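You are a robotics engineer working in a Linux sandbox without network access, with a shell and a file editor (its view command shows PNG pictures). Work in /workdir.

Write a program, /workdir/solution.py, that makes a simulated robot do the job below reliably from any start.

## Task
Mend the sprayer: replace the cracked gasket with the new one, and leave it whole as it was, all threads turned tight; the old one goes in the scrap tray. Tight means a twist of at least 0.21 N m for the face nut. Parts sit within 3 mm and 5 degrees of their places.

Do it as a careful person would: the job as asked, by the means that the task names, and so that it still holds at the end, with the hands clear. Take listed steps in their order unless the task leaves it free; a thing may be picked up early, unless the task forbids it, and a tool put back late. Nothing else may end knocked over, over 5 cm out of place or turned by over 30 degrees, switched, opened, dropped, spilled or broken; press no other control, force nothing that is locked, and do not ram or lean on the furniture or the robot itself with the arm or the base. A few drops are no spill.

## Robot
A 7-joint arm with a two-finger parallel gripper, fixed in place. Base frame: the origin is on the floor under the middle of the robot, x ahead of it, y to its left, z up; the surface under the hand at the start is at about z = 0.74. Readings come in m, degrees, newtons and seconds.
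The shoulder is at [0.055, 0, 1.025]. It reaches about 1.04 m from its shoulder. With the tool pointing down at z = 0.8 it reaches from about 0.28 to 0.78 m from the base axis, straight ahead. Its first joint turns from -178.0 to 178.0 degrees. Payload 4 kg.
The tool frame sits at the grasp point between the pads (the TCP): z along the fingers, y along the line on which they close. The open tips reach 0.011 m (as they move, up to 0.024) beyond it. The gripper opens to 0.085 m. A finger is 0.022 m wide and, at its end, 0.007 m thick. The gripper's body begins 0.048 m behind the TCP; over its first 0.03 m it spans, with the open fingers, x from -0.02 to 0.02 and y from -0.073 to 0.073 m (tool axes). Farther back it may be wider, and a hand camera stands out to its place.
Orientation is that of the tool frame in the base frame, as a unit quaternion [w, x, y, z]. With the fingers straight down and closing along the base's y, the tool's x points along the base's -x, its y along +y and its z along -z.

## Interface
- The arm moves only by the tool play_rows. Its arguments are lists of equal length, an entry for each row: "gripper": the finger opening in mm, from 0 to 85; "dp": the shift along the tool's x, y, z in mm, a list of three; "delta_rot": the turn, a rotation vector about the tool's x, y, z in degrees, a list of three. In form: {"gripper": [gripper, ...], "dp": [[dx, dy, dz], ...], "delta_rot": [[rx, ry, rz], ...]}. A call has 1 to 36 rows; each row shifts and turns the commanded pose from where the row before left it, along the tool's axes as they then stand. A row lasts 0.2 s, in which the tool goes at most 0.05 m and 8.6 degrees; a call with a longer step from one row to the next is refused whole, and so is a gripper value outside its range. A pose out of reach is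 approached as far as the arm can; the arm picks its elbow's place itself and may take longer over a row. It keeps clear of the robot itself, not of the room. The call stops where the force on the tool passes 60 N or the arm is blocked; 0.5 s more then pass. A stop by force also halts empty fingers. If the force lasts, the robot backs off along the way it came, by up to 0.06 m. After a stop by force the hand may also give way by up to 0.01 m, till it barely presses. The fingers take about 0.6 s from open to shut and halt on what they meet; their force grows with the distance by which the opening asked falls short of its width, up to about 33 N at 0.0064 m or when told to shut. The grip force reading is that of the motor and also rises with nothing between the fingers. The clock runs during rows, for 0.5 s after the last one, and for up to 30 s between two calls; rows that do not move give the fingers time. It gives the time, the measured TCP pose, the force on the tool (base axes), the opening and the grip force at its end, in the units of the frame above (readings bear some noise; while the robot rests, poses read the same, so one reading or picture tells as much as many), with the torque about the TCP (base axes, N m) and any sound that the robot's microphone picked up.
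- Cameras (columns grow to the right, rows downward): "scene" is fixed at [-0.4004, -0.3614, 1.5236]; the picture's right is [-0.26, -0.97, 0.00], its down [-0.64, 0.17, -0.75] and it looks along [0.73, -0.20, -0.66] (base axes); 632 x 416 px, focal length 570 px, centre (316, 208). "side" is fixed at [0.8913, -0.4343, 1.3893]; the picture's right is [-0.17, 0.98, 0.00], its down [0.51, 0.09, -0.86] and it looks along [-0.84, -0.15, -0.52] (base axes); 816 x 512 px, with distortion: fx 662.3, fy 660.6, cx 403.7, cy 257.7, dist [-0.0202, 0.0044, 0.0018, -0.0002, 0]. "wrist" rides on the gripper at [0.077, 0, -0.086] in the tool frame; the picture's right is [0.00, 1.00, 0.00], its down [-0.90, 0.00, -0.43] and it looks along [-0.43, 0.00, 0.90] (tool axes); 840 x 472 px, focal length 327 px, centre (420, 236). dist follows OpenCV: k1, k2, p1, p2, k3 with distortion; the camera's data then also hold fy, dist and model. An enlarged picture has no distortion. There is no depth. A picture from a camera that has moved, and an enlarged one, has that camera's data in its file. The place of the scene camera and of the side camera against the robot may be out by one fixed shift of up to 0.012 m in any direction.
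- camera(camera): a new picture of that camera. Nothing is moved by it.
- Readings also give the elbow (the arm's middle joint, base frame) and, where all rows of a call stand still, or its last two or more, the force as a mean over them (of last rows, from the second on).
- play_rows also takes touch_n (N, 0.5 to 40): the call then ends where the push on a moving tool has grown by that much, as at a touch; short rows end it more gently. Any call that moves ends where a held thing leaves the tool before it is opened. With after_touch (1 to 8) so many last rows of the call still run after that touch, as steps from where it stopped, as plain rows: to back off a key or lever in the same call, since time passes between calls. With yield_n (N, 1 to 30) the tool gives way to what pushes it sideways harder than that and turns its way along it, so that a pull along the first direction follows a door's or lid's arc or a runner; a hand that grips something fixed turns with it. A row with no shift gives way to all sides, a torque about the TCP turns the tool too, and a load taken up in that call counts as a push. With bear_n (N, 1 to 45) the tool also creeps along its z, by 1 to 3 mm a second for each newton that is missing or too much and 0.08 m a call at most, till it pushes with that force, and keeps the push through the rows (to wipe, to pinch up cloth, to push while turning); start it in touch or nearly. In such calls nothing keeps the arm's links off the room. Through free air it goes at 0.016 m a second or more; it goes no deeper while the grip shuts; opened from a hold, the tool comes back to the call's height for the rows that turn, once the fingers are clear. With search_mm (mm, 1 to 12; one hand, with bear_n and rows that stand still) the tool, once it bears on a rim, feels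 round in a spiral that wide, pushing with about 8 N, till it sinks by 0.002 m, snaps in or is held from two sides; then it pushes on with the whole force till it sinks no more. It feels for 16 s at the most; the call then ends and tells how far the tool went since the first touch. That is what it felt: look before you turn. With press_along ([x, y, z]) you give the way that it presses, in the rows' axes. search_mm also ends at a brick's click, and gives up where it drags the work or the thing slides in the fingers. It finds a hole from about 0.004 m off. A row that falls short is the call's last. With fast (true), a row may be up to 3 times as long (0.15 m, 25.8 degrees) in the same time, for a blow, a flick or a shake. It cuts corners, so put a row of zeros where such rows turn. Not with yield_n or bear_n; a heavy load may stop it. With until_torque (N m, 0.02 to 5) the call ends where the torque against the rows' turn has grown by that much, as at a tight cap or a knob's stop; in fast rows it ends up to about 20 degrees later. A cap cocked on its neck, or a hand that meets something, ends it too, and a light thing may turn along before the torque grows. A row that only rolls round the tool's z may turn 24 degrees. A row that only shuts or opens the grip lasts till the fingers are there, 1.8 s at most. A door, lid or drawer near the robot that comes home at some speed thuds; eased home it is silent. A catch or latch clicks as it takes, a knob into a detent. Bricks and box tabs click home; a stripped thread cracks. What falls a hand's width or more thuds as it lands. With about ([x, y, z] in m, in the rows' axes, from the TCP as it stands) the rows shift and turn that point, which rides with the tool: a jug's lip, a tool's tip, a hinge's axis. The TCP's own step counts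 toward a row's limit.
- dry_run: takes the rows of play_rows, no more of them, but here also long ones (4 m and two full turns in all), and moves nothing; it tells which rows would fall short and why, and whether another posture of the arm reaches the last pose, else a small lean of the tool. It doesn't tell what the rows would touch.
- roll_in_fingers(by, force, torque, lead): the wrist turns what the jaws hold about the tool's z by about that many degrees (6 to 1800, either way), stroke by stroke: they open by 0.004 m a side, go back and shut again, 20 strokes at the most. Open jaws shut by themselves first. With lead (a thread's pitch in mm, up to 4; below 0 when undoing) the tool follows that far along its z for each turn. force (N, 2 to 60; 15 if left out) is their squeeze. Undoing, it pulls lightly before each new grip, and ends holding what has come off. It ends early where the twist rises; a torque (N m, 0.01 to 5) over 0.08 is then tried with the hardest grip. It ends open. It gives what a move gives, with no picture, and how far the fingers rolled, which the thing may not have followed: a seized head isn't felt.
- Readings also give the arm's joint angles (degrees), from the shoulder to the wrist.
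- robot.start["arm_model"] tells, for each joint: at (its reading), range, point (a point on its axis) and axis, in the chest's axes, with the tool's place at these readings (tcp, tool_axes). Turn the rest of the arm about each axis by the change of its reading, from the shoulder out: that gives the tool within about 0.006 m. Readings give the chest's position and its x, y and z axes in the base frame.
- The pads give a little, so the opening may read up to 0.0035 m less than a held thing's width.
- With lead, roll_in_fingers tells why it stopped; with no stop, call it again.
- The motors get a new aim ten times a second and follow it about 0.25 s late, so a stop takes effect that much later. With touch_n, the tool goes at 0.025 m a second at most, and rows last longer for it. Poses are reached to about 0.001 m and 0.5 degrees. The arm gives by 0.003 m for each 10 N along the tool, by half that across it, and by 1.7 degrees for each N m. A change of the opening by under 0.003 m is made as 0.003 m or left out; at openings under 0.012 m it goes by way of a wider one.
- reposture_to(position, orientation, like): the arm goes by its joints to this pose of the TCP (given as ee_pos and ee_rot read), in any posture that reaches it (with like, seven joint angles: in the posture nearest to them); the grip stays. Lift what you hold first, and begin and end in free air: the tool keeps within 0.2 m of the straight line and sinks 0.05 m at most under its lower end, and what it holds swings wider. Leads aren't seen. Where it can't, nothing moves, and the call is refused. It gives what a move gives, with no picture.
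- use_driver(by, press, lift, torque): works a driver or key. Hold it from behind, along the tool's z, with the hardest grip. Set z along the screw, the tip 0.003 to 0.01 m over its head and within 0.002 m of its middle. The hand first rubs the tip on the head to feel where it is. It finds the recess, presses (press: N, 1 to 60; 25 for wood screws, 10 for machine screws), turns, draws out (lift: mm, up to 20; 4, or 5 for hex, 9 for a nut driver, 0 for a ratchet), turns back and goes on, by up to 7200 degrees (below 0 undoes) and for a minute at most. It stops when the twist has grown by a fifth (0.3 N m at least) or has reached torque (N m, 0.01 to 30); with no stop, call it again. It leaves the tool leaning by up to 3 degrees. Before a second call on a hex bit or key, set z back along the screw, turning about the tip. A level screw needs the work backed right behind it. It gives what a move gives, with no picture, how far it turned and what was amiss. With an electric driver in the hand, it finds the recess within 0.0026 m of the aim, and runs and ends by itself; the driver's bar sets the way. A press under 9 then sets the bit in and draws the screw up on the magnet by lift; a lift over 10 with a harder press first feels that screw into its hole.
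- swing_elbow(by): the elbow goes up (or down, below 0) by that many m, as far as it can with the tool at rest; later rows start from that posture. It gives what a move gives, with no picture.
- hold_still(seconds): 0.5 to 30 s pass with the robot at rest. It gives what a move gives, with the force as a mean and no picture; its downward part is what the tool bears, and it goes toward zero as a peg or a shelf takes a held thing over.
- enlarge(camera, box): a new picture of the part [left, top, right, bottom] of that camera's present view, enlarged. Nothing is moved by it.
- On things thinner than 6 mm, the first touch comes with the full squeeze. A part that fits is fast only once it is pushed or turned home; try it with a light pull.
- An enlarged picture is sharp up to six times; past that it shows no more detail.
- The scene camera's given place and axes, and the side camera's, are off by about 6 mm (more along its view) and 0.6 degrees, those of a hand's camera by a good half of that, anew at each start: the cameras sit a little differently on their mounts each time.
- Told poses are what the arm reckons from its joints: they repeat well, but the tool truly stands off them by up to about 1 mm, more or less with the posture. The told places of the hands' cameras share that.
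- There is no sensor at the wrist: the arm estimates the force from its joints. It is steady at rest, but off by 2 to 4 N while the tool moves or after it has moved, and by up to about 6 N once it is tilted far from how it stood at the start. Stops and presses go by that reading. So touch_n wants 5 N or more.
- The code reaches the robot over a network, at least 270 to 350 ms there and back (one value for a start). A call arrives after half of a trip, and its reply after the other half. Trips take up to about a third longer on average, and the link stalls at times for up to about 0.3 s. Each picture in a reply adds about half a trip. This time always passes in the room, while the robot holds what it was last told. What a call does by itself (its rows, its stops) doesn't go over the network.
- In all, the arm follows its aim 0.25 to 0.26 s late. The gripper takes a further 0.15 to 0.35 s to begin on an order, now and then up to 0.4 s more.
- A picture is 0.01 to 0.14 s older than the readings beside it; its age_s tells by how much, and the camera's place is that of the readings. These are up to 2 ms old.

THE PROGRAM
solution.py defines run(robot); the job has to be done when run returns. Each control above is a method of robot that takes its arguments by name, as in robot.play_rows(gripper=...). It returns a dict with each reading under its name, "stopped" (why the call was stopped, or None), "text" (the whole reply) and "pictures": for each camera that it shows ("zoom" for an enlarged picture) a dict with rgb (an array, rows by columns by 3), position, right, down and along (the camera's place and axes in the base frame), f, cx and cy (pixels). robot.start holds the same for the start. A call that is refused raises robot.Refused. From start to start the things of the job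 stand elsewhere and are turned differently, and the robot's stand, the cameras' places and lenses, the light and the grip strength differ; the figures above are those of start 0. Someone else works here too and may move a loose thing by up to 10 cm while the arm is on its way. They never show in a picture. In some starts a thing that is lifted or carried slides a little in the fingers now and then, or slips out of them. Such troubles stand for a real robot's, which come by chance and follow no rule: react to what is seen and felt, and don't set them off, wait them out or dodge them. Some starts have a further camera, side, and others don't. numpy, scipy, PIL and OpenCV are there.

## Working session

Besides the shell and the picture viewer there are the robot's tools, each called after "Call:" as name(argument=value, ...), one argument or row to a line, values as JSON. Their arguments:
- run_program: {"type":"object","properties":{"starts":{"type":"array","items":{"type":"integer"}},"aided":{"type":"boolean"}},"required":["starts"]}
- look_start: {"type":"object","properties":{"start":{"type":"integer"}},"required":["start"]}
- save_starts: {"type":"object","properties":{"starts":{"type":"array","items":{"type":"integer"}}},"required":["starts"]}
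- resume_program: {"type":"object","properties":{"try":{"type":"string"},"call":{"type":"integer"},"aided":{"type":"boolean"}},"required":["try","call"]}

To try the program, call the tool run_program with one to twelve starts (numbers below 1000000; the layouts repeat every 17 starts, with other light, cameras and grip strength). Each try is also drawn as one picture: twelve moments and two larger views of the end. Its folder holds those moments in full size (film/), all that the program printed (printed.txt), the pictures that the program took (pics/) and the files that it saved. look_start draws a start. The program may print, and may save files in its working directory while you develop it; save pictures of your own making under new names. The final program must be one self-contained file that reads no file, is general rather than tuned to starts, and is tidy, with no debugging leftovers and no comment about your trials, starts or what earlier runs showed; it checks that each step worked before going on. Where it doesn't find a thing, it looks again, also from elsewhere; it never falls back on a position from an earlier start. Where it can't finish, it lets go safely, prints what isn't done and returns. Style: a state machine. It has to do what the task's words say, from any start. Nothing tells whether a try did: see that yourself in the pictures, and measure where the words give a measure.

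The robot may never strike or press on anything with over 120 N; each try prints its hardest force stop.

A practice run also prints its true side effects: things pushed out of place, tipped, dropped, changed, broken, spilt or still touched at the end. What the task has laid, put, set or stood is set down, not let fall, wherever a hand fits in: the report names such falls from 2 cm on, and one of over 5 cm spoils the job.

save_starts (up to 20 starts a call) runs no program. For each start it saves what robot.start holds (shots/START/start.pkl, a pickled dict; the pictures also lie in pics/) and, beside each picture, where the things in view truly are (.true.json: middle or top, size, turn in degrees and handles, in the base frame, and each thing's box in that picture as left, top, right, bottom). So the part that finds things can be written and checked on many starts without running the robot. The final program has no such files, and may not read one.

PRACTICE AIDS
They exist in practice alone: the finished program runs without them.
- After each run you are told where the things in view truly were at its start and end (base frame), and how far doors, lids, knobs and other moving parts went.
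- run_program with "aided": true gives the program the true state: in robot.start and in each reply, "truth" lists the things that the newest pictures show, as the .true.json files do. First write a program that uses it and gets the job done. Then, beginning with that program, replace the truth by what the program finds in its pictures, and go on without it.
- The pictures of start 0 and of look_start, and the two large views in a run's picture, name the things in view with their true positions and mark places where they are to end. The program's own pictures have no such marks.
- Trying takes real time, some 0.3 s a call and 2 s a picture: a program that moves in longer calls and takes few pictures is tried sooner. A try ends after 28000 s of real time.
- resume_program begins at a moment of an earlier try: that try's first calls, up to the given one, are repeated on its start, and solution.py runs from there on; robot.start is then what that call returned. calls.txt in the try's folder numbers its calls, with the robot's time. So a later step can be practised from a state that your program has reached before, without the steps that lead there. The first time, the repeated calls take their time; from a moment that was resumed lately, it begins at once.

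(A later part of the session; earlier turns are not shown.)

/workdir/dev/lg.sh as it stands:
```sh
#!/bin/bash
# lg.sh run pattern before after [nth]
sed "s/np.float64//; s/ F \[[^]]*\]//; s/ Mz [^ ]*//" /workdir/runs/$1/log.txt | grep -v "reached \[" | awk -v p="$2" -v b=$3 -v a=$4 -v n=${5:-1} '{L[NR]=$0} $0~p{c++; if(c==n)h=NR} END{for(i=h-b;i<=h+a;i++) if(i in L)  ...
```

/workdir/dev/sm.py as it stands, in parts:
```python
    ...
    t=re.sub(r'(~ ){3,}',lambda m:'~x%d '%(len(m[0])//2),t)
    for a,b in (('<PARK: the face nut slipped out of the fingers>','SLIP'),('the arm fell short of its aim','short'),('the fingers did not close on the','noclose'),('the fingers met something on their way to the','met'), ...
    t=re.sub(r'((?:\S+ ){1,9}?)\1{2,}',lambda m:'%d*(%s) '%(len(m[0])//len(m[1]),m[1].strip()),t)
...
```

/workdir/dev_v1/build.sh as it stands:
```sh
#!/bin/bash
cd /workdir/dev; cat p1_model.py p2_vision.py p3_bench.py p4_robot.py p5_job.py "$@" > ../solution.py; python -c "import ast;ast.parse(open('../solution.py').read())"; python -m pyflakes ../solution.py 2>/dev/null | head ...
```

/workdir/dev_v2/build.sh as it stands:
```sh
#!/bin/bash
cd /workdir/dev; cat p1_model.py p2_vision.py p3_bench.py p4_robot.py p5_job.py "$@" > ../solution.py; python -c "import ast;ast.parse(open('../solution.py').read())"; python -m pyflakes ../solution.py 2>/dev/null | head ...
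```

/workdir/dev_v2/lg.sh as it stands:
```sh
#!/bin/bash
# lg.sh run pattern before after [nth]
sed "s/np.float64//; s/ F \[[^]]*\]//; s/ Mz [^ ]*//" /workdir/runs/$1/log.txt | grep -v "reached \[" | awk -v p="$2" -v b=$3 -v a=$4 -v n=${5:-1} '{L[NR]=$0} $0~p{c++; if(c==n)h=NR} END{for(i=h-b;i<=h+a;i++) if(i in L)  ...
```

```bash
cd /workdir/dev && ./build.sh harness.py drop.py
```

```text
1522 ../solution.py
```

Call:
run_program(
  starts=[61,62,63,64,65,66,67,68,69,70,71,72],
  aided=true,
)

```text
start 61: the program ran to its end; ended at 1040 s after 427 calls; force stops 0; side effects: none; picture: runs/036_start61/film.png
truly, at the start (base frame, m): new gasket middle [0.149, -0.503, 0.76], turned 141.0 degrees; spray face middle [0.3, -0.615, 0.864], turned -180.0 degrees; face nut middle [0.3, -0.615, 0.878], turned -180.0 degrees; cracked gasket middle [0.3, -0.615, 0.844], turned -180.0 degrees; scrap top [0.025, -0.691, 0.744], turned -152.0 degrees
truly, at the end (base frame, m): new gasket middle [0.301, -0.616, 0.844], turned 152.0 degrees; spray face middle [0.3, -0.616, 0.864], turned -113.0 degrees; face nut middle [0.288, -0.631, 0.885], turned -42.0 degrees; cracked gasket middle [0.026, -0.695, 0.748], turned 157.0 degrees; scrap top [0.025, -0.692, 0.744], turned -152.0 degrees; leaflet middle [0.404, -0.797, 0.873], turned -170.0 degrees; gasket peg middle [0.149, -0.503, 0.753], turned 141.0 degrees; scrap tray middle [0.025, -0.692, 0.752], turned -152.0 degrees
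Not done: the face nut is not fitted; the nut is not tightened.

start 62: the program ran to its end; ended at 1735 s after 725 calls; force stops 0; side effects: sp gasket old on the floor; sp gasket old was dropped, not set down; picture: runs/036_start62/film.png
truly, at the start (base frame, m): new gasket middle [0.355, -0.547, 0.76], turned -103.0 degrees; flow disc middle [0.576, -0.435, 0.852], turned -135.0 degrees; spray face middle [0.576, -0.435, 0.864], turned -135.0 degrees; face nut middle [0.576, -0.435, 0.878], turned -135.0 degrees; cracked gasket middle [0.576, -0.435, 0.844], turned -135.0 degrees; scrap top [0.453, -0.669, 0.744], turned -132.0 degrees
truly, at the end (base frame, m): new gasket middle [0.355, -0.547, 0.76], turned -103.0 degrees; flow disc middle [0.413, -0.41, 0.744], turned -152.0 degrees; spray face middle [0.587, -0.275, 0.747], turned -85.0 degrees; face nut middle [0.52, -0.192, 0.747], turned 157.0 degrees; cracked gasket middle [0.608, 1.055, 0.026], turned -44.0 degrees; scrap top [0.45, -0.673, 0.744], turned -134.0 degrees; leaflet middle [0.758, -0.663, 0.873], turned -136.0 degrees; gasket peg middle [0.355, -0.547, 0.753], turned -103.0 degrees; scrap tray middle [0.45, -0.673, 0.752], turned -134.0 degrees
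Not done: the cracked gasket is not in the scrap tray; the new gasket is not fitted; the flow disc is not fitted; the spray face is not fitted; the face nut is not fitted; the nut is not tightened.

start 63: the program ran to its end; ended at 1370 s after 571 calls; force stops 0; side effects: none; picture: runs/036_start63/film.png
truly, at the start (base frame, m): new gasket middle [0.049, -0.536, 0.76], turned 152.0 degrees; flow disc middle [0.3, -0.615, 0.852], turned -180.0 degrees; spray face middle [0.3, -0.615, 0.864], turned -180.0 degrees; face nut middle [0.3, -0.615, 0.878], turned -180.0 degrees; cracked gasket middle [0.3, -0.615, 0.844], turned -180.0 degrees; scrap top [0.039, -0.733, 0.744], turned 146.0 degrees
truly, at the end (base frame, m): new gasket middle [0.301, -0.615, 0.844], turned 94.0 degrees; flow disc middle [0.3, -0.616, 0.852], turned -79.0 degrees; spray face middle [0.3, -0.615, 0.864], turned -33.0 degrees; face nut middle [0.3, -0.615, 0.878], turned -174.0 degrees; cracked gasket middle [0.04, -0.735, 0.748], turned 158.0 degrees; scrap top [0.039, -0.734, 0.744], turned 146.0 degrees; scrap tray middle [0.039, -0.734, 0.752], turned 146.0 degrees; gasket peg middle [0.049, -0.536, 0.753], turned 152.0 degrees; leaflet middle [0.396, -0.863, 0.873], turned -171.0 degrees
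Done: the sprayer is mended.

start 64: the program ran to its end; ended at 1260 s after 493 calls; force stops 0; side effects: none; picture: runs/036_start64/film.png
truly, at the start (base frame, m): new gasket middle [0.76, -0.1, 0.76], turned -100.0 degrees; flow disc middle [0.715, 0.2, 0.852], turned -90.0 degrees; spray face middle [0.715, 0.2, 0.864], turned -90.0 degrees; face nut middle [0.715, 0.2, 0.878], turned -90.0 degrees; cracked gasket middle [0.715, 0.2, 0.844], turned -90.0 degrees; scrap top [0.759, 0.052, 0.744], turned -95.0 degrees
truly, at the end (base frame, m): new gasket middle [0.715, 0.201, 0.844], turned -92.0 degrees; spray face middle [0.715, 0.2, 0.864], turned 179.0 degrees; face nut middle [0.715, 0.2, 0.878], turned 72.0 degrees; cracked gasket middle [0.761, 0.051, 0.748], turned -103.0 degrees; scrap top [0.759, 0.052, 0.744], turned -95.0 degrees; scrap tray middle [0.759, 0.052, 0.752], turned -95.0 degrees; gasket peg middle [0.76, -0.1, 0.753], turned -100.0 degrees; leaflet middle [0.959, 0.227, 0.873], turned -94.0 degrees
Done: the sprayer is mended.

start 65: the program ran to its end; ended at 2185 s after 903 calls; force stops 0; side effects: none; picture: runs/036_start65/film.png
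truly, at the start (base frame, m): new gasket middle [0.022, -0.484, 0.76], turned 165.0 degrees; flow disc middle [0.2, -0.615, 0.852], turned -180.0 degrees; spray face middle [0.2, -0.615, 0.864], turned -180.0 degrees; face nut middle [0.2, -0.615, 0.878], turned -180.0 degrees; cracked gasket middle [0.2, -0.615, 0.844], turned -180.0 degrees; scrap top [0.049, -0.699, 0.744], turned -154.0 degrees; gasket peg middle [0.022, -0.484, 0.753], turned 165.0 degrees
truly, at the end (base frame, m): new gasket middle [0.2, -0.615, 0.844], turned 148.0 degrees; flow disc middle [0.2, -0.615, 0.852], turned -142.0 degrees; spray face middle [0.201, -0.615, 0.864], turned 67.0 degrees; face nut middle [0.2, -0.615, 0.878], turned 72.0 degrees; cracked gasket middle [0.052, -0.719, 0.748], turned 75.0 degrees; scrap top [0.051, -0.716, 0.744], turned -161.0 degrees; scrap tray middle [0.051, -0.716, 0.752], turned -161.0 degrees; leaflet middle [0.092, -0.928, 0.873], turned 180.0 degrees; gasket peg middle [0.021, -0.484, 0.753], turned 165.0 degrees
Done: the sprayer is mended.

start 66: the program ran to its end; ended at 1184 s after 453 calls; force stops 0; side effects: none; picture: runs/036_start66/film.png
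truly, at the start (base frame, m): new gasket middle [0.036, -0.489, 0.76], turned 175.0 degrees; flow disc middle [0.2, -0.615, 0.852], turned -180.0 degrees; spray face middle [0.2, -0.615, 0.864], turned -180.0 degrees; face nut middle [0.2, -0.615, 0.878], turned -180.0 degrees; cracked gasket middle [0.2, -0.615, 0.844], turned -180.0 degrees; scrap top [0.043, -0.611, 0.744], turned -179.0 degrees; gasket peg middle [0.036, -0.489, 0.753], turned 175.0 degrees
truly, at the end (base frame, m): new gasket middle [0.2, -0.615, 0.844], turned -171.0 degrees; flow disc middle [0.2, -0.614, 0.852], turned -114.0 degrees; spray face middle [0.2, -0.615, 0.864], turned 178.0 degrees; face nut middle [0.2, -0.615, 0.878], turned -58.0 degrees; cracked gasket middle [0.045, -0.613, 0.748], turned 165.0 degrees; scrap top [0.043, -0.611, 0.744], turned -179.0 degrees; scrap tray middle [0.043, -0.611, 0.752], turned -179.0 degrees; gasket peg middle [0.037, -0.489, 0.753], turned 175.0 degrees; leaflet middle [0.093, -0.886, 0.873], turned -176.0 degrees
Done: the sprayer is mended.

start 67: the program ran to its end; ended at 704 s after 256 calls; force stops 0; side effects: sp disc on the floor; picture: runs/036_start67/film.png
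truly, at the start (base frame, m): new gasket middle [0.19, -0.532, 0.76], turned -157.0 degrees; flow disc middle [0.3, -0.615, 0.852], turned -180.0 degrees; spray face middle [0.3, -0.615, 0.864], turned -180.0 degrees; face nut middle [0.3, -0.615, 0.878], turned -180.0 degrees; cracked gasket middle [0.3, -0.615, 0.844], turned -180.0 degrees; scrap top [0.047, -0.713, 0.744], turned -160.0 degrees
truly, at the end (base frame, m): new gasket middle [0.301, -0.615, 0.844], turned -149.0 degrees; flow disc middle [2.738, -0.095, 0.024], turned 9.0 degrees; spray face middle [0.334, -0.461, 0.747], turned -170.0 degrees; face nut middle [0.426, -0.516, 0.747], turned 68.0 degrees; cracked gasket middle [0.048, -0.711, 0.748], turned 158.0 degrees; scrap top [0.047, -0.713, 0.744], turned -160.0 degrees; gasket peg middle [0.19, -0.532, 0.753], turned -157.0 degrees; leaflet middle [0.397, -0.866, 0.873], turned 171.0 degrees; scrap tray middle [0.047, -0.713, 0.752], turned -160.0 degrees
Not done: the flow disc is not fitted; the spray face is not fitted; the face nut is not fitted; the nut is not tightened.

start 68: the program ran to its end; ended at 588 s after 160 calls; force stops 0; side effects: none; picture: runs/036_start68/film.png
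truly, at the start (base frame, m): new gasket middle [0.174, -0.493, 0.76], turned -171.0 degrees; flow disc middle [0.3, -0.615, 0.852], turned -180.0 degrees; spray face middle [0.3, -0.615, 0.864], turned -180.0 degrees; face nut middle [0.3, -0.615, 0.878], turned -180.0 degrees; cracked gasket middle [0.3, -0.615, 0.844], turned -180.0 degrees; scrap top [0.08, -0.679, 0.744], turned 171.0 degrees
truly, at the end (base frame, m): new gasket middle [0.174, -0.493, 0.76], turned -171.0 degrees; flow disc middle [0.3, -0.615, 0.852], turned -180.0 degrees; spray face middle [0.3, -0.615, 0.864], turned -180.0 degrees; face nut middle [0.293, -0.569, 0.753], turned 112.0 degrees; cracked gasket middle [0.3, -0.615, 0.844], turned -180.0 degrees; scrap top [0.08, -0.679, 0.744], turned 171.0 degrees; gasket peg middle [0.174, -0.493, 0.753], turned -171.0 degrees; leaflet middle [0.249, -0.9, 0.873], turned 179.0 degrees; scrap tray middle [0.08, -0.679, 0.752], turned 171.0 degrees
Not done: the cracked gasket is not in the scrap tray; the new gasket is not fitted; the flow disc is not fitted; the spray face is not fitted; the face nut is not fitted; the nut is not tightened.

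start 69: the program ran to its end; ended at 1361 s after 548 calls; force stops 0; side effects: none; picture: runs/036_start69/film.png
truly, at the start (base frame, m): new gasket middle [0.096, -0.495, 0.76], turned 157.0 degrees; flow disc middle [0.3, -0.615, 0.852], turned -180.0 degrees; spray face middle [0.3, -0.615, 0.864], turned -180.0 degrees; face nut middle [0.3, -0.615, 0.878], turned -180.0 degrees; cracked gasket middle [0.3, -0.615, 0.844], turned -180.0 degrees; scrap top [0.058, -0.707, 0.744], turned -163.0 degrees; gasket peg middle [0.096, -0.495, 0.753], turned 157.0 degrees
truly, at the end (base frame, m): new gasket middle [0.3, -0.615, 0.844], turned 12.0 degrees; flow disc middle [0.3, -0.616, 0.852], turned 54.0 degrees; spray face middle [0.299, -0.616, 0.864], turned -1.0 degrees; face nut middle [0.3, -0.615, 0.878], turned -174.0 degrees; cracked gasket middle [0.059, -0.709, 0.748], turned 159.0 degrees; scrap top [0.058, -0.708, 0.744], turned -163.0 degrees; scrap tray middle [0.058, -0.708, 0.752], turned -163.0 degrees; gasket peg middle [0.096, -0.495, 0.753], turned 157.0 degrees; leaflet middle [0.272, -0.935, 0.873], turned 177.0 degrees
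Done: the sprayer is mended.

start 70: the program ran to its end; ended at 1180 s after 428 calls; force stops 0; side effects: none; picture: runs/036_start70/film.png
truly, at the start (base frame, m): new gasket middle [0.043, -0.556, 0.76], turned 168.0 degrees; flow disc middle [0.25, -0.615, 0.852], turned -180.0 degrees; spray face middle [0.25, -0.615, 0.864], turned -180.0 degrees; face nut middle [0.25, -0.615, 0.878], turned -180.0 degrees; cracked gasket middle [0.25, -0.615, 0.844], turned -180.0 degrees; scrap top [0.015, -0.722, 0.744], turned 175.0 degrees; gasket peg middle [0.043, -0.556, 0.753], turned 168.0 degrees
truly, at the end (base frame, m): new gasket middle [0.25, -0.614, 0.844], turned -46.0 degrees; flow disc middle [0.25, -0.614, 0.852], turned 179.0 degrees; spray face middle [0.25, -0.616, 0.864], turned -41.0 degrees; face nut middle [0.25, -0.615, 0.878], turned 1.0 degrees; cracked gasket middle [0.015, -0.723, 0.748], turned 145.0 degrees; scrap top [0.015, -0.722, 0.744], turned 175.0 degrees; scrap tray middle [0.015, -0.722, 0.752], turned 175.0 degrees; gasket peg middle [0.043, -0.556, 0.753], turned 168.0 degrees; leaflet middle [0.337, -0.864, 0.873], turned 172.0 degrees
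Done: the sprayer is mended.

start 71: the program ran to its end; ended at 1306 s after 502 calls; force stops 0; side effects: none; picture: runs/036_start71/film.png
truly, at the start (base frame, m): new gasket middle [0.267, -0.503, 0.76], turned -176.0 degrees; flow disc middle [0.35, -0.615, 0.852], turned -180.0 degrees; spray face middle [0.35, -0.615, 0.864], turned -180.0 degrees; face nut middle [0.35, -0.615, 0.878], turned -180.0 degrees; cracked gasket middle [0.35, -0.615, 0.844], turned -180.0 degrees; scrap top [0.179, -0.649, 0.744], turned 163.0 degrees
truly, at the end (base frame, m): new gasket middle [0.35, -0.615, 0.844], turned -173.0 degrees; flow disc middle [0.349, -0.615, 0.852], turned -103.0 degrees; spray face middle [0.35, -0.616, 0.864], turned -124.0 degrees; face nut middle [0.35, -0.615, 0.878], turned 57.0 degrees; cracked gasket middle [0.178, -0.648, 0.748], turned 165.0 degrees; scrap top [0.179, -0.649, 0.744], turned 163.0 degrees; scrap tray middle [0.179, -0.649, 0.752], turned 163.0 degrees; leaflet middle [0.273, -0.883, 0.873], turned -175.0 degrees; gasket peg middle [0.267, -0.503, 0.753], turned -176.0 degrees
Done: the sprayer is mended.

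start 72: the program ran to its end; ended at 1023 s after 428 calls; force stops 0; side effects: sp nut was dropped, not set down; sp face was dropped, not set down; picture: runs/036_start72/film.png
truly, at the start (base frame, m): new gasket middle [0.186, -0.565, 0.76], turned 160.0 degrees; flow disc middle [0.35, -0.615, 0.852], turned -180.0 degrees; spray face middle [0.35, -0.615, 0.864], turned -180.0 degrees; face nut middle [0.35, -0.615, 0.878], turned -180.0 degrees; cracked gasket middle [0.35, -0.615, 0.844], turned -180.0 degrees; scrap top [0.081, -0.702, 0.744], turned -178.0 degrees
truly, at the end (base frame, m): new gasket middle [0.35, -0.615, 0.844], turned 169.0 degrees; flow disc middle [0.35, -0.615, 0.852], turned -173.0 degrees; spray face middle [0.35, -0.615, 0.864], turned 131.0 degrees; face nut middle [0.101, -0.211, 0.754], turned -124.0 degrees; cracked gasket middle [0.082, -0.703, 0.748], turned 157.0 degrees; scrap top [0.082, -0.702, 0.744], turned -178.0 degrees; gasket peg middle [0.186, -0.564, 0.753], turned 160.0 degrees; leaflet middle [0.247, -0.901, 0.873], turned 176.0 degrees; scrap tray middle [0.082, -0.702, 0.752], turned -178.0 degrees
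Not done: the face nut is not fitted; the nut is not tightened.
```

```bash
cd /workdir/dev && for s in 61 62 67 68 72; do echo "== $s"; grep PRINT ../runs/036_start$s/log.txt | cut -c1-110 | sed 's/PRINT //' | awk '{t=$1; $1=""; if($0!=p){printf "%s%s;", t, $0}; p=$0} END{print ""}'; done; echo; for s in 63 64 65 66 69 70 71; do echo $s $(grep -c "DROP" ../runs/036_start$s/log.txt); done
```

```text
== 61
515.0 DROP back 8;517.9 FIT: the spray face slipped out of the fingers;536.9 marks 0.08 tt 180;536.9 PICK: the spray face lies upside down;664.8 marks 0.60 tt 0;723.7 DROP back 6;726.6 FIT: the face nut slipped out of the fingers;890.1 PICK: the face nut is no longer there;1034.3 FIND: the face nut is nowhere to be seen;1039.4 Not done: the face nut is not fitted; the nut is not tightened.;
== 62
339.3 DROP out 59;341.5 PARK: the face nut slipped out of the fingers;457.5 DROP out 75;459.7 PARK: the spray face slipped out of the fingers;493.9 marks 0.92 tt 9;545.9 PARK: the flow disc slipped out of the fingers;579.6 marks 0.32 tt 0;625.9 DROP out 19;627.8 SCRAP: the cracked gasket slipped out of the fingers;736.8 PICK: the fingers did not close on the cracked gasket;951.6 PICK: the cracked gasket is no longer there;1067.9 PICK: the fingers did not close on the cracked gasket;1295.3 PICK: the cracked gasket is no longer there;1414.3 PICK: the fingers did not close on the cracked gasket;1473.8 rival;1526.1 PICK: the fingers did not close on the cracked gasket;1580.8 rival;1631.8 PICK: the cracked gasket is no longer there;1694.8 rival;1728.9 FIND: the cracked gasket is nowhere to be seen;1734.5 Not done: the cracked gasket is not in the scrap tray; the new gasket is not fitted; the flow di;
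== 67
294.9 DROP out 52;297.1 PARK: the face nut slipped out of the fingers;360.6 marks 0.00 tt 0;547.5 PICK: the flow disc is no longer there;558.4 rival;576.8 marks 0.31 tt 0;591.0 DROP back 1;594.8 FIT: the flow disc slipped out of the fingers;618.7 rival;700.0 FIND: the flow disc is nowhere to be seen;704.1 Not done: the flow disc is not fitted; the spray face is not fitted; the face nut is not fitted;;
== 68
277.2 DROP out 147;282.5 PARK: the face nut slipped out of the fingers;437.5 marks 0.13 tt 153;437.5 PICK: the face nut lies upside down;583.3 PICK: the hand cannot reach the face nut's place;587.8 Not done: the cracked gasket is not in the scrap tray; the new gasket is not fitted; the flow di;
== 72
305.3 DROP out 0;306.9 PARK: the spray face slipped out of the fingers;326.5 marks 0.00 tt 179;326.5 PICK: the spray face lies upside down;361.1 PARK: the spray face slipped out of the fingers;643.6 marks 0.63 tt 0;695.4 DROP back 12;698.2 FIT: the face nut slipped out of the fingers;728.3 marks 0.00 tt 0;752.3 PARK: the face nut slipped out of the fingers;893.1 PICK: the face nut is no longer there;1018.5 FIND: the face nut is nowhere to be seen;1022.8 Not done: the face nut is not fitted; the nut is not tightened.;

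63 4
64 3
65 5
66 3
69 5
70 3
71 2
```

```bash
cd /workdir/dev && W=170 ./lg.sh 036_start68 "lies upside down" 22 16; echo ....; W=170 ./lg.sh 036_start68 "cannot reach" 8 2
```

```text
fit face nut NONE e0.37 c0.77 t86.5 [140.3, -713.2, 750.1] err [-152.7, -144.2, -2.9] tt 153   0.9s
#90 enlarge [650, 23, 732, 105]
fit face nut NONE e0.29 c0.50 t6.3 [446.4, -770.6, 789.8] err [153.4, -201.6, 36.8] tt 153   0.5s
fit face nut NONE e0.20 c0.48 t25.3 [445.9, -787.0, 777.0] err [152.9, -218.0, 24.0] tt 153   0.8s
fit face nut NONE e1.00 c0.50 t90.1 [451.0, -899.5, 690.0] err [158.0, -330.5, -63.0] tt 153   0.8s
#91 enlarge [746, 138, 830, 222]
fit face nut NONE e0.21 c0.45 t3.7 [237.5, -804.8, 755.8] err [-55.5, -235.8, 2.8] tt 153   0.4s
fit face nut NONE e0.22 c0.50 t24.2 [249.5, -779.9, 771.3] err [-43.5, -210.9, 18.3] tt 153   0.8s
fit face nut NONE e0.49 c0.48 t84.7 [212.8, -799.4, 760.6] err [-80.2, -230.4, 7.6] tt 153   1.0s
#92 play 10  [299.7, -614.6, 963.4] j7 5.3 gap 85.3 0.0 
#93 play 1  [302.5, -614.3, 924.1] j7 5.5 gap 85.3 0.0 
#94 enlarge [329, 168, 531, 370]
fit face nut NONE e0.33 c0.19 t1.9 [302.7, -619.7, 881.8] err [9.7, -50.7, 128.8] tt 153  seat [1.6, -5.2, 4.9] 0.4s
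fit face nut NONE e0.38 c0.23 t23.2 [302.9, -621.0, 881.3] err [9.9, -52.0, 128.3] tt 153  seat [1.7, -6.5, 4.5] 0.5s
STATE pick face nut
#95 play 1  [302.1, -614.4, 962.3] j7 4.8 gap 46.5 0.1 
#96 play 20  [295.1, -555.9, 964.5] j7 92.1 gap 46.5 0.1 
#97 play 4 {'touch_n': 15} [294.0, -556.9, 815.0] j7 67.2 gap 46.5 0.1 
#98 enlarge [329, 91, 513, 274]
fit face nut ok e0.79 c0.73 t27.3 [293.8, -571.3, 749.1] err [0.8, -2.3, -3.9] tt 153   0.3s
#99 enlarge [329, 97, 511, 279]
PRINT marks 0.13 tt 153
PRINT PICK: the face nut lies upside down
STATE recover face nut
#100 play 3  [293.8, -556.9, 815.0] j7 67.2 gap 46.5 0.1 
#101 play 3  [293.8, -556.5, 924.6] j7 83.3 gap 46.5 0.1 
#102 swin 0 {'by': 0.3} [293.6, -556.4, 923.3] j7 83.1 gap 46.5 0.1 out of reach, approached as far as the arm can: row 1
STATE find face nut
#103 play 2  [294.0, -556.1, 963.8] j7 92.9 gap 85.3 0.0 
#104 play 20  [292.1, -569.9, 962.3] j7 7.8 gap 85.3 0.0 
#105 play 1  [293.4, -569.4, 924.7] j7 8.3 gap 85.3 0.1 
#106 camera 
#107 enlarge [373, 132, 475, 235]
fit face nut NONE e0.50 c0.09 t150.5 [283.0, -561.5, 750.0] err [-10.0, 7.5, -3.0] tt 153   0.5s
#108 play 1  [292.6, -569.6, 922.7] j7 8.5 gap 85.3 0.0 
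#109 camera 
#110 enlarge [628, 6, 796, 173]
fit face nut NONE e0.21 c0.84 t3.1 [111.4, -723.8, 730.7] err [-181.6, -154.8, -22.3] tt 153   0.5s
fit face nut NONE e0.30 c0.82 t35.8 [144.4, -716.1, 758.5] err [-148.6, -147.1, 5.5] tt 153   0.8s
....
fit face nut NONE e0.25 c0.50 t37.3 [259.1, -785.9, 827.5] err [-33.9, -216.9, 74.5] tt 153   0.8s
fit face nut NONE e0.43 c0.30 t82.8 [204.2, -934.2, 711.5] err [-88.8, -365.2, -41.5] tt 153   1.0s
#156 play 10  [300.8, -613.8, 964.7] j7 5.2 gap 85.3 0.0 
#157 play 2  [299.3, -615.2, 923.0] j7 6.1 gap 85.3 0.0 
#158 enlarge [322, 168, 525, 371]
fit face nut NONE e0.36 c0.16 t10.7 [302.2, -618.4, 879.9] err [9.2, -49.4, 126.9] tt 153  seat [1.0, -3.9, 3.0] 0.4s
fit face nut NONE e0.29 c0.18 t11.2 [302.9, -620.4, 882.7] err [9.9, -51.4, 129.7] tt 153  seat [1.8, -5.9, 5.9] 0.5s
STATE pick face nut
PRINT PICK: the hand cannot reach the face nut's place
#159 play 3  [299.5, -615.1, 922.5] j7 6.1 gap 85.3 0.0 
#160 play 3  [299.7, -615.2, 1003.1] j7 4.1 gap 85.3 0.1 
```

```bash
cd /workdir/dev && W=190 ./lg.sh 036_start72 "PARK: the spray face slipped" 10 0 2; echo ....; W=190 ./lg.sh 036_start72 "PARK: the face nut slipped" 14 0; echo; cd ../runs; for f in 0[23]*/log.txt; do grep -B2 "PRINT.*slipped" $f | grep -v "^--" | awk -v f=${f%/*} '/DROP/{d=NR} /play|roll/{l=$0} /slipped/{ if(!(d && NR-d<=2)) print f, l, $0; d=0}' ; done | sed 's/ F \[[^]]*\]//; s/ Mz [^ ]*//; s/the commanded pose.*one//; s/stopped in//; s/the held thing left the tool;//; s/slipped out of the fingers//; s/  */ /g' | cut -c1-170 | tail -50
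```

```text
#80 play 8 {'touch_n': 8} [581.2, -421.4, 762.5] j7 -4.0 gap 73.9 0.1 
#81 enlarge [288, 194, 534, 440]
#82 play 1  [582.8, -421.0, 762.8] j7 -4.4 gap 73.9 0.1 
#83 play 3  [583.0, -421.1, 763.1] j7 -4.4 gap 57.2 40.8 
#84 play 6 {'touch_n': 12} [583.7, -421.6, 788.5] j7 -4.3 gap 57.2 40.4 
STATE carry spray face
#85 enlarge [306, 178, 518, 391]
fit spray face ok e0.97 c0.97 t177.9 [591.2, -429.0, 771.2] err [0.2, 1.0, -0.8] tt 180 tool [-0.4, -0.2, 19.9]  0.2s
STATE park spray face
#86 play 8  [582.6, -421.2, 964.2] j7 -6.0 gap 2.0 0.2 stopped in row 8: the held thing left the tool; the commanded pose is now the measured one
PRINT PARK: the spray face slipped out of the fingers
....
#297 enlarge [288, 194, 534, 440]
#298 play 1  [374.7, -552.7, 768.6] j7 -48.9 gap 46.4 0.0 
#299 play 3  [374.2, -552.5, 769.0] j7 -48.9 gap 29.9 40.8 
#300 play 6 {'touch_n': 12} [374.4, -552.6, 793.0] j7 -48.2 gap 29.9 41.2 
STATE carry face nut
#301 enlarge [310, 188, 515, 394]
fit face nut ok e0.94 c0.82 t2.5 [374.1, -559.4, 772.3] err [1.1, -0.4, 0.3] tt 1 tool [-3.8, -0.2, 21.5]  0.1s
STATE park face nut
#302 play 7  [374.3, -552.4, 965.2] j7 -44.7 gap 29.9 41.3 
#303 play 9  [228.0, -396.6, 963.8] j7 9.2 gap 29.9 41.3 
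#304 play 2  [228.3, -396.6, 923.7] j7 9.8 gap 29.9 40.5 
#305 camera 
#306 play 2  [228.2, -395.9, 965.0] j7 8.5 gap 29.9 40.3 
#307 play 11  [224.8, -398.0, 965.5] j7 64.2 gap 0.0 32.9 heard: thud / stopped in row 7: the held thing left the tool; the commanded pose is now the measured one
PRINT PARK: the face nut slipped out of the fingers

022_start13 350.0 #76 play 6 [592.6, 272.8, 926.0] j7 0.9 gap 0.0 26.2 heard: thud / row 6: 350.0 PRINT PARK: the flow disc 
022_start18 322.1 #65 play 6 [298.5, -608.8, 923.8] j7 4.9 gap 2.8 1.0 row 1: 322.1 PRINT PARK: the spray face 
022_start18 350.3 #84 play 20 {'touch_n': 6} [376.0, -494.8, 781.5] j7 6.8 gap 43.2 2.2 row 8: 350.3 PRINT PARK: the spray face 
022_start18 556.9 #221 play 9 [338.1, -591.9, 924.5] j7 3.9 gap 28.0 2.9 heard: thud / row 8: 556.9 PRINT FIT: the spray face 
029_start24 405.6 #116 play 2 [228.6, -367.9, 965.5] j7 -50.2 gap 0.0 31.0 heard: thud / row 2: 405.6 PRINT PARK: the face nut 
029_start27 721.4 #299 play 6 {'touch_n': 12} [216.8, -380.2, 787.2] j7 153.6 gap 46.8 0.0 row 6: 721.4 PRINT PICK: the spray face 
029_start27 869.7 #376 play 6 [316.5, -363.1, 907.5] j7 15.4 gap 2.8 0.2 row 6: 869.7 PRINT FIT: the spray face 
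030_start21 708.2 #282 play 8 [403.9, -369.2, 964.8] j7 23.5 gap 35.3 0.1 heard: thud / row 6: 708.2 PRINT PARK: the flow disc 
030_start24 775.5 #321 play 10 [198.9, -615.3, 923.6] j7 6.5 gap 48.5 0.1 row 10: 775.5 PRINT FIT: the new gasket 
030_start30 458.0 #147 play 6 {'touch_n': 12} [732.2, 74.1, 798.1] j7 -26.1 gap 48.9 0.0 458.0 PRINT PICK: the new gasket 
030_start30 507.3 #174 play 6 [736.8, 78.4, 924.5] j7 90.5 gap 48.4 0.1 507.3 PRINT PARK: the new gasket 
030_start30 645.9 #252 play 6 [584.4, 151.7, 849.5] j7 3.9 gap 17.9 2.9 row 3: 645.9 PRINT FIT: the spray face 
030_start30 1159.6 #516 play 6 [488.5, 310.4, 880.4] j7 -6.7 gap 0.0 31.3 row 5: 1159.6 PRINT FIT: the face nut 
030_start30 1183.1 #531 play 6 {'touch_n': 12} [491.4, 309.9, 791.3] j7 -8.0 gap 0.0 28.9 row 6: 1183.1 PRINT PICK: the face nut 
031_start33 524.6 #122 play 7 [327.9, -492.3, 896.7] j7 47.5 gap 0.0 29.5 row 5: 524.6 PRINT PARK: the face nut 
031_start33 570.6 #147 play 14 [357.9, -390.3, 963.7] j7 -36.0 gap 5.6 2.6 heard: thud / row 13: 570.6 PRINT PARK: the face nut 
031_start33 1152.3 #462 play 6 {'touch_n': 12} [201.1, -382.2, 783.6] j7 5.8 gap 46.5 0.0 row 6: 1152.3 PRINT PICK: the spray face 
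031_start35 685.0 #268 play 6 [234.3, -454.1, 861.4] j7 8.7 gap 3.6 0.2 row 4: 685.0 PRINT FIT: the spray face 
031_start35 758.3 #312 play 6 [397.5, -473.5, 881.7] j7 6.0 gap 18.8 0.0 row 5: 758.3 PRINT FIT: the face nut 
031_start42 794.9 #339 play 19 [271.6, -443.1, 963.7] j7 51.4 gap 0.0 31.7 heard: thud / stops so far: 3, the hardest at 60 N / row 11: 794.9 PRINT PARK: the face nut 
033_start42 295.2 #49 play 20 {'touch_n': 6} [279.6, -455.3, 792.8] j7 7.9 gap 17.7 2.0 row 5: 295.2 PRINT PARK: the face nut 
033_start42 558.5 #210 play 6 [376.7, -446.4, 853.9] j7 6.7 gap 18.9 2.9 row 4: 558.5 PRINT FIT: the spray face 
033_start43 514.3 #177 play 6 [374.8, -442.4, 925.4] j7 6.0 gap 34.4 0.0 heard: thud / row 6: 514.3 PRINT FIT: the flow disc 
033_start44 353.9 #45 play 7 [339.2, -532.0, 924.3] j7 5.5 gap 0.0 34.1 heard: thud / row 5: 353.9 PRINT PARK: the face nut 
033_start49 272.1 #36 play 20 [278.6, -513.5, 925.1] j7 38.6 gap 0.0 25.6 heard: thud / row 17: 272.1 PRINT PARK: the face nut 
034_start50 344.3 #70 play 7 {'touch_n': 12} [300.6, -615.6, 905.4] j7 4.2 gap 7.0 28.6 row 7: 344.3 PRINT PICK: the spray face 
034_start52 277.3 #37 play 20 [358.4, -543.0, 926.0] j7 72.9 gap 0.0 30.4 heard: thud / row 12: 277.3 PRINT PARK: the face nut 
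034_start54 532.6 #156 play 11 [447.3, -478.9, 924.6] j7 4.8 gap 14.4 3.1 heard: thud / row 4: 532.6 PRINT FIT: the flow disc 
036_start62 545.9 #153 play 6 [478.7, -308.8, 868.3] j7 1.4 gap 18.7 3.0 heard: thud / row 3: 545.9 PRINT PARK: the flow disc 
036_start63 348.6 #81 play 7 [321.1, -374.9, 797.4] j7 11.5 gap 43.9 2.1 row 7: 348.6 PRINT PARK: the spray face 
036_start63 624.6 #231 play 2 [377.8, -377.3, 963.8] j7 4.1 gap 34.0 1.9 heard: thud / row 2: 624.6 PRINT PARK: the flow disc 
036_start71 721.1 #291 play 6 [461.4, -497.6, 924.9] j7 5.1 gap 0.0 17.5 heard: thud / row 6: 721.1 PRINT FIT: the face nut 
036_start72 361.1 #86 play 8 [582.6, -421.2, 964.2] j7 -6.0 gap 2.0 0.2 row 8: 361.1 PRINT PARK: the spray face 
036_start72 752.3 #307 play 11 [224.8, -398.0, 965.5] j7 64.2 gap 0.0 32.9 heard: thud / row 7: 752.3 PRINT PARK: the face nut 
```

```bash
cd /workdir/dev && for r in 61 62 68 72; do echo == $r; awk '/#[0-9]+ enlarge/{n=$2} / fit .* ok /{ if (match($0,/err \[[^]]*\]/)) { s=substr($0,RSTART+5,RLENGTH-6); split(s,a,","); if (a[1]^2+a[2]^2>100) print n, substr($0,15,110)} }' ../runs/036_start$r/log.txt | head -30; done
```

```text
== 61
#302 fit face nut ok e0.77 c0.90 t90.3 [146.9, -723.3, 707.4] err [-141.1, -92.3, -177.6] tt 90   0.9s
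#303 fit face nut ok e0.71 c0.93 t89.6 [196.4, -689.8, 760.0] err [-91.6, -58.8, -125.0] tt 90   0.9s
#305 fit face nut ok e0.64 c0.95 t91.1 [213.2, -678.5, 766.0] err [-74.8, -47.5, -119.0] tt 90   0.8s
#330 fit face nut ok e0.94 c0.57 t93.6 [66.0, -615.0, 848.8] err [-222.0, 16.0, -36.2] tt 90   0.8s
#343 fit face nut ok e0.74 c0.97 t97.2 [87.5, -684.0, 777.6] err [-200.5, -53.0, -107.4] tt 90   0.7s
#399 fit face nut ok e0.98 c0.38 t93.6 [105.1, -590.5, 894.4] err [-182.9, 40.5, 9.4] tt 90   0.8s
#412 fit face nut ok e0.76 c0.98 t97.1 [87.0, -692.8, 739.7] err [-201.0, -61.8, -145.3] tt 90   0.8s
== 62
#213 fit cracked gasket ok e0.75 c0.71 t0.7 [583.0, -422.0, 853.3] err [-25.0, -1477.0, 827.3] tt 90  seat [7.3, 13
#230 fit cracked gasket ok e1.00 c1.00 t90.0 [-243542.7, -24741.5, -191900.8] err [-244150.7, -25796.5, -191926.8] 
#240 fit cracked gasket ok e0.75 c0.61 t0.4 [574.8, -413.9, 859.4] err [-33.2, -1468.9, 833.4] tt 90  seat [-0.9, 2
#267 fit cracked gasket ok e0.78 c0.71 t0.7 [583.0, -422.0, 853.5] err [-25.0, -1477.0, 827.5] tt 90  seat [7.2, 13
#293 fit cracked gasket ok e0.73 c0.74 t0.4 [575.1, -413.5, 859.7] err [-32.9, -1468.5, 833.7] tt 90  seat [-0.6, 2
#319 fit cracked gasket ok e0.79 c0.97 t90.0 [312.4, -45.3, 760.7] err [-295.6, -1100.3, 734.7] tt 90   0.8s
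#321 fit cracked gasket ok e0.78 c0.71 t0.8 [582.7, -422.0, 853.2] err [-25.3, -1477.0, 827.2] tt 90  seat [7.0, 13
#348 fit cracked gasket ok e0.71 c0.63 t0.5 [574.9, -414.0, 859.1] err [-33.1, -1469.0, 833.1] tt 90  seat [-0.8, 2
#372 fit cracked gasket ok e0.79 c0.87 t90.0 [297.8, -38.9, 748.2] err [-310.2, -1093.9, 722.2] tt 90   0.8s
#373 fit cracked gasket ok e0.78 c0.70 t0.7 [583.2, -421.5, 853.8] err [-24.8, -1476.5, 827.8] tt 90  seat [7.4, 14
#376 fit cracked gasket ok e0.77 c0.80 t44.5 [35.3, -712.5, 803.9] err [-572.7, -1767.5, 777.9] tt 90   0.8s
#400 fit cracked gasket ok e0.77 c0.57 t0.5 [574.9, -414.1, 859.4] err [-33.1, -1469.1, 833.4] tt 90  seat [-0.8, 2
#429 fit cracked gasket ok e0.78 c0.70 t0.7 [583.0, -422.1, 853.4] err [-25.0, -1477.1, 827.4] tt 90  seat [7.3, 13
#433 fit cracked gasket ok e0.77 c0.85 t44.6 [-28.1, -702.1, 766.8] err [-636.1, -1757.1, 740.8] tt 90   0.8s
#455 fit cracked gasket ok e0.74 c0.74 t0.6 [575.0, -413.6, 859.6] err [-33.0, -1468.6, 833.6] tt 90  seat [-0.8, 2
#481 fit cracked gasket ok e0.76 c0.53 t17.4 [576.7, -436.2, 849.5] err [-31.3, -1491.2, 823.5] tt 90  seat [1.0, -
#487 fit cracked gasket ok e0.77 c0.62 t44.5 [-47.9, -712.2, 745.8] err [-655.9, -1767.2, 719.8] tt 90   0.9s
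#503 fit cracked gasket ok e0.74 c0.53 t1.5 [559.2, -437.5, 860.8] err [-48.8, -1492.5, 834.8] tt 90  seat [-16.6, 
#510 fit cracked gasket ok e0.73 c0.73 t0.4 [574.9, -413.7, 859.3] err [-33.1, -1468.7, 833.3] tt 90  seat [-0.9, 2
#532 fit cracked gasket ok e0.78 c0.54 t90.0 [332.2, -53.8, 789.4] err [-275.8, -1108.8, 763.4] tt 90   0.9s
#533 fit cracked gasket ok e0.75 c0.71 t0.7 [582.7, -422.0, 853.4] err [-25.3, -1477.0, 827.4] tt 90  seat [6.9, 13
#549 fit cracked gasket ok e1.00 c1.00 t87.1 [-61422.4, -6604.6, -44769.2] err [-62030.4, -7659.6, -44795.2] tt 90 
#551 fit cracked gasket ok e0.64 c1.00 t84.7 [678.8, -661.7, 757.1] err [70.8, -1716.7, 731.1] tt 90   0.9s
#559 fit cracked gasket ok e0.76 c0.52 t0.5 [574.7, -414.2, 859.1] err [-33.3, -1469.2, 833.1] tt 90  seat [-1.0, 2
#590 fit cracked gasket ok e0.75 c0.72 t0.6 [582.9, -421.6, 853.6] err [-25.1, -1476.6, 827.6] tt 90  seat [7.2, 14
#607 fit cracked gasket ok e0.64 c1.00 t84.8 [673.4, -659.0, 766.0] err [65.4, -1714.0, 740.0] tt 90   0.9s
#615 fit cracked gasket ok e0.75 c0.54 t0.6 [574.8, -414.0, 859.1] err [-33.2, -1469.0, 833.1] tt 90  seat [-0.9, 2
#644 fit cracked gasket ok e0.78 c0.99 t90.0 [277.4, -30.2, 722.7] err [-330.6, -1085.2, 696.7] tt 90   0.8s
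#659 fit cracked gasket ok e1.00 c1.00 t90.0 [-832797.7, -82280.0, -656494.0] err [-833405.7, -83335.0, -656520.0] 
#661 fit cracked gasket ok e0.64 c1.00 t85.0 [680.0, -663.0, 758.6] err [72.0, -1718.0, 732.6] tt 90   0.9s
== 68
#49 fit face nut ok e0.62 c0.93 t88.0 [271.6, -552.8, 747.6] err [-21.4, 16.2, -5.4] tt 153   0.8s
#53 fit face nut ok e0.72 c0.66 t90.4 [58.4, -630.3, 764.7] err [-234.6, -61.3, 11.7] tt 153   1.0s
#111 fit face nut ok e0.79 c0.52 t96.1 [79.4, -632.2, 776.7] err [-213.6, -63.2, 23.7] tt 153   1.0s
#112 fit face nut ok e0.62 c0.84 t91.7 [280.5, -595.2, 762.4] err [-12.5, -26.2, 9.4] tt 153  seat [-20.7, 19.3, -1
#113 fit face nut ok e0.79 c0.61 t94.3 [117.2, -636.0, 756.6] err [-175.8, -67.0, 3.6] tt 153   1.0s
#117 fit face nut ok e0.67 c0.54 t90.1 [23.6, -623.7, 697.9] err [-269.4, -54.7, -55.1] tt 153   0.9s
== 72
#318 fit face nut ok e0.78 c0.77 t92.1 [127.8, -652.5, 766.5] err [26.8, -441.5, 12.5] tt 90   0.8s
#382 fit face nut ok e0.72 c0.81 t92.3 [51.1, -761.4, 740.9] err [-49.9, -550.4, -13.1] tt 90   0.8s
```

```bash
cd /workdir/dev && W=150 ./lg.sh 036_start61 "FIT: the face nut slipped" 0 28 | grep -v "^#.*play"; W=150 ./lg.sh 036_start72 "PARK: the face nut slipped" 0 200 | grep camera | tr '\n' ' '
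```

```text
PRINT FIT: the face nut slipped out of the fingers
STATE recover face nut
#296 swin 0 {'by': 0.3} [298.3, -615.5, 927.8] j7 5.5 gap 85.1 0.1 out of reach, approached as far as the arm can: row 1
STATE find face nut
#298 camera 
#299 enlarge [372, 133, 474, 235]
fit face nut NONE e0.00 c0.18 t0.1 [369.5, -466.4, 746.9] err [81.5, 164.6, -138.1] tt 90   0.1s
#301 camera 
#302 enlarge [698, 0, 840, 144]
fit face nut NONE e0.45 c0.75 t1.4 [191.8, -692.1, 744.3] err [-96.2, -61.1, -140.7] tt 90   0.5s
fit face nut NONE e0.43 c0.81 t16.5 [195.7, -695.4, 736.3] err [-92.3, -64.4, -148.7] tt 90   1.0s
fit face nut ok e0.77 c0.90 t90.3 [146.9, -723.3, 707.4] err [-141.1, -92.3, -177.6] tt 90   0.9s
#303 enlarge [726, 0, 840, 148]
fit face nut NONE e0.44 c0.75 t2.5 [176.1, -702.7, 727.4] err [-111.9, -71.7, -157.6] tt 90   0.5s
fit face nut NONE e0.55 c0.68 t30.0 [178.7, -701.6, 734.1] err [-109.3, -70.6, -150.9] tt 90   0.8s
fit face nut ok e0.71 c0.93 t89.6 [196.4, -689.8, 760.0] err [-91.6, -58.8, -125.0] tt 90   0.9s
#304 enlarge [286, 345, 392, 452]
fit face nut NONE e0.14 c0.22 t3.3 [288.2, -119.5, 693.5] err [0.2, 511.5, -191.5] tt 90   0.4s
fit face nut NONE e0.76 c0.00 t36.1 [234.2, 24.3, 589.4] err [-53.8, 655.3, -295.6] tt 90   0.7s
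fit face nut NONE e0.04 c0.31 t89.9 [381.5, -460.1, 932.9] err [93.5, 170.9, 47.9] tt 90   0.8s
#305 enlarge [611, 0, 840, 210]
fit face nut NONE e0.54 c0.63 t7.8 [318.7, -613.9, 885.1] err [30.7, 17.1, 0.1] tt 90  seat [20.4, 1.6, 7.5] 0.4s
fit face nut NONE e0.48 c0.68 t18.8 [312.9, -619.8, 880.0] err [24.9, 11.2, -5.0] tt 90  seat [14.6, -4.3, 2.4] 0.9s
fit face nut ok e0.64 c0.95 t91.1 [213.2, -678.5, 766.0] err [-74.8, -47.5, -119.0] tt 90   0.8s
#312 camera  #315 camera  #321 camera  #327 camera  #333 camera  #339 camera  #345 camera  #351 camera  #357 camera  #375 camera  #378 camera  #384 camera  
```

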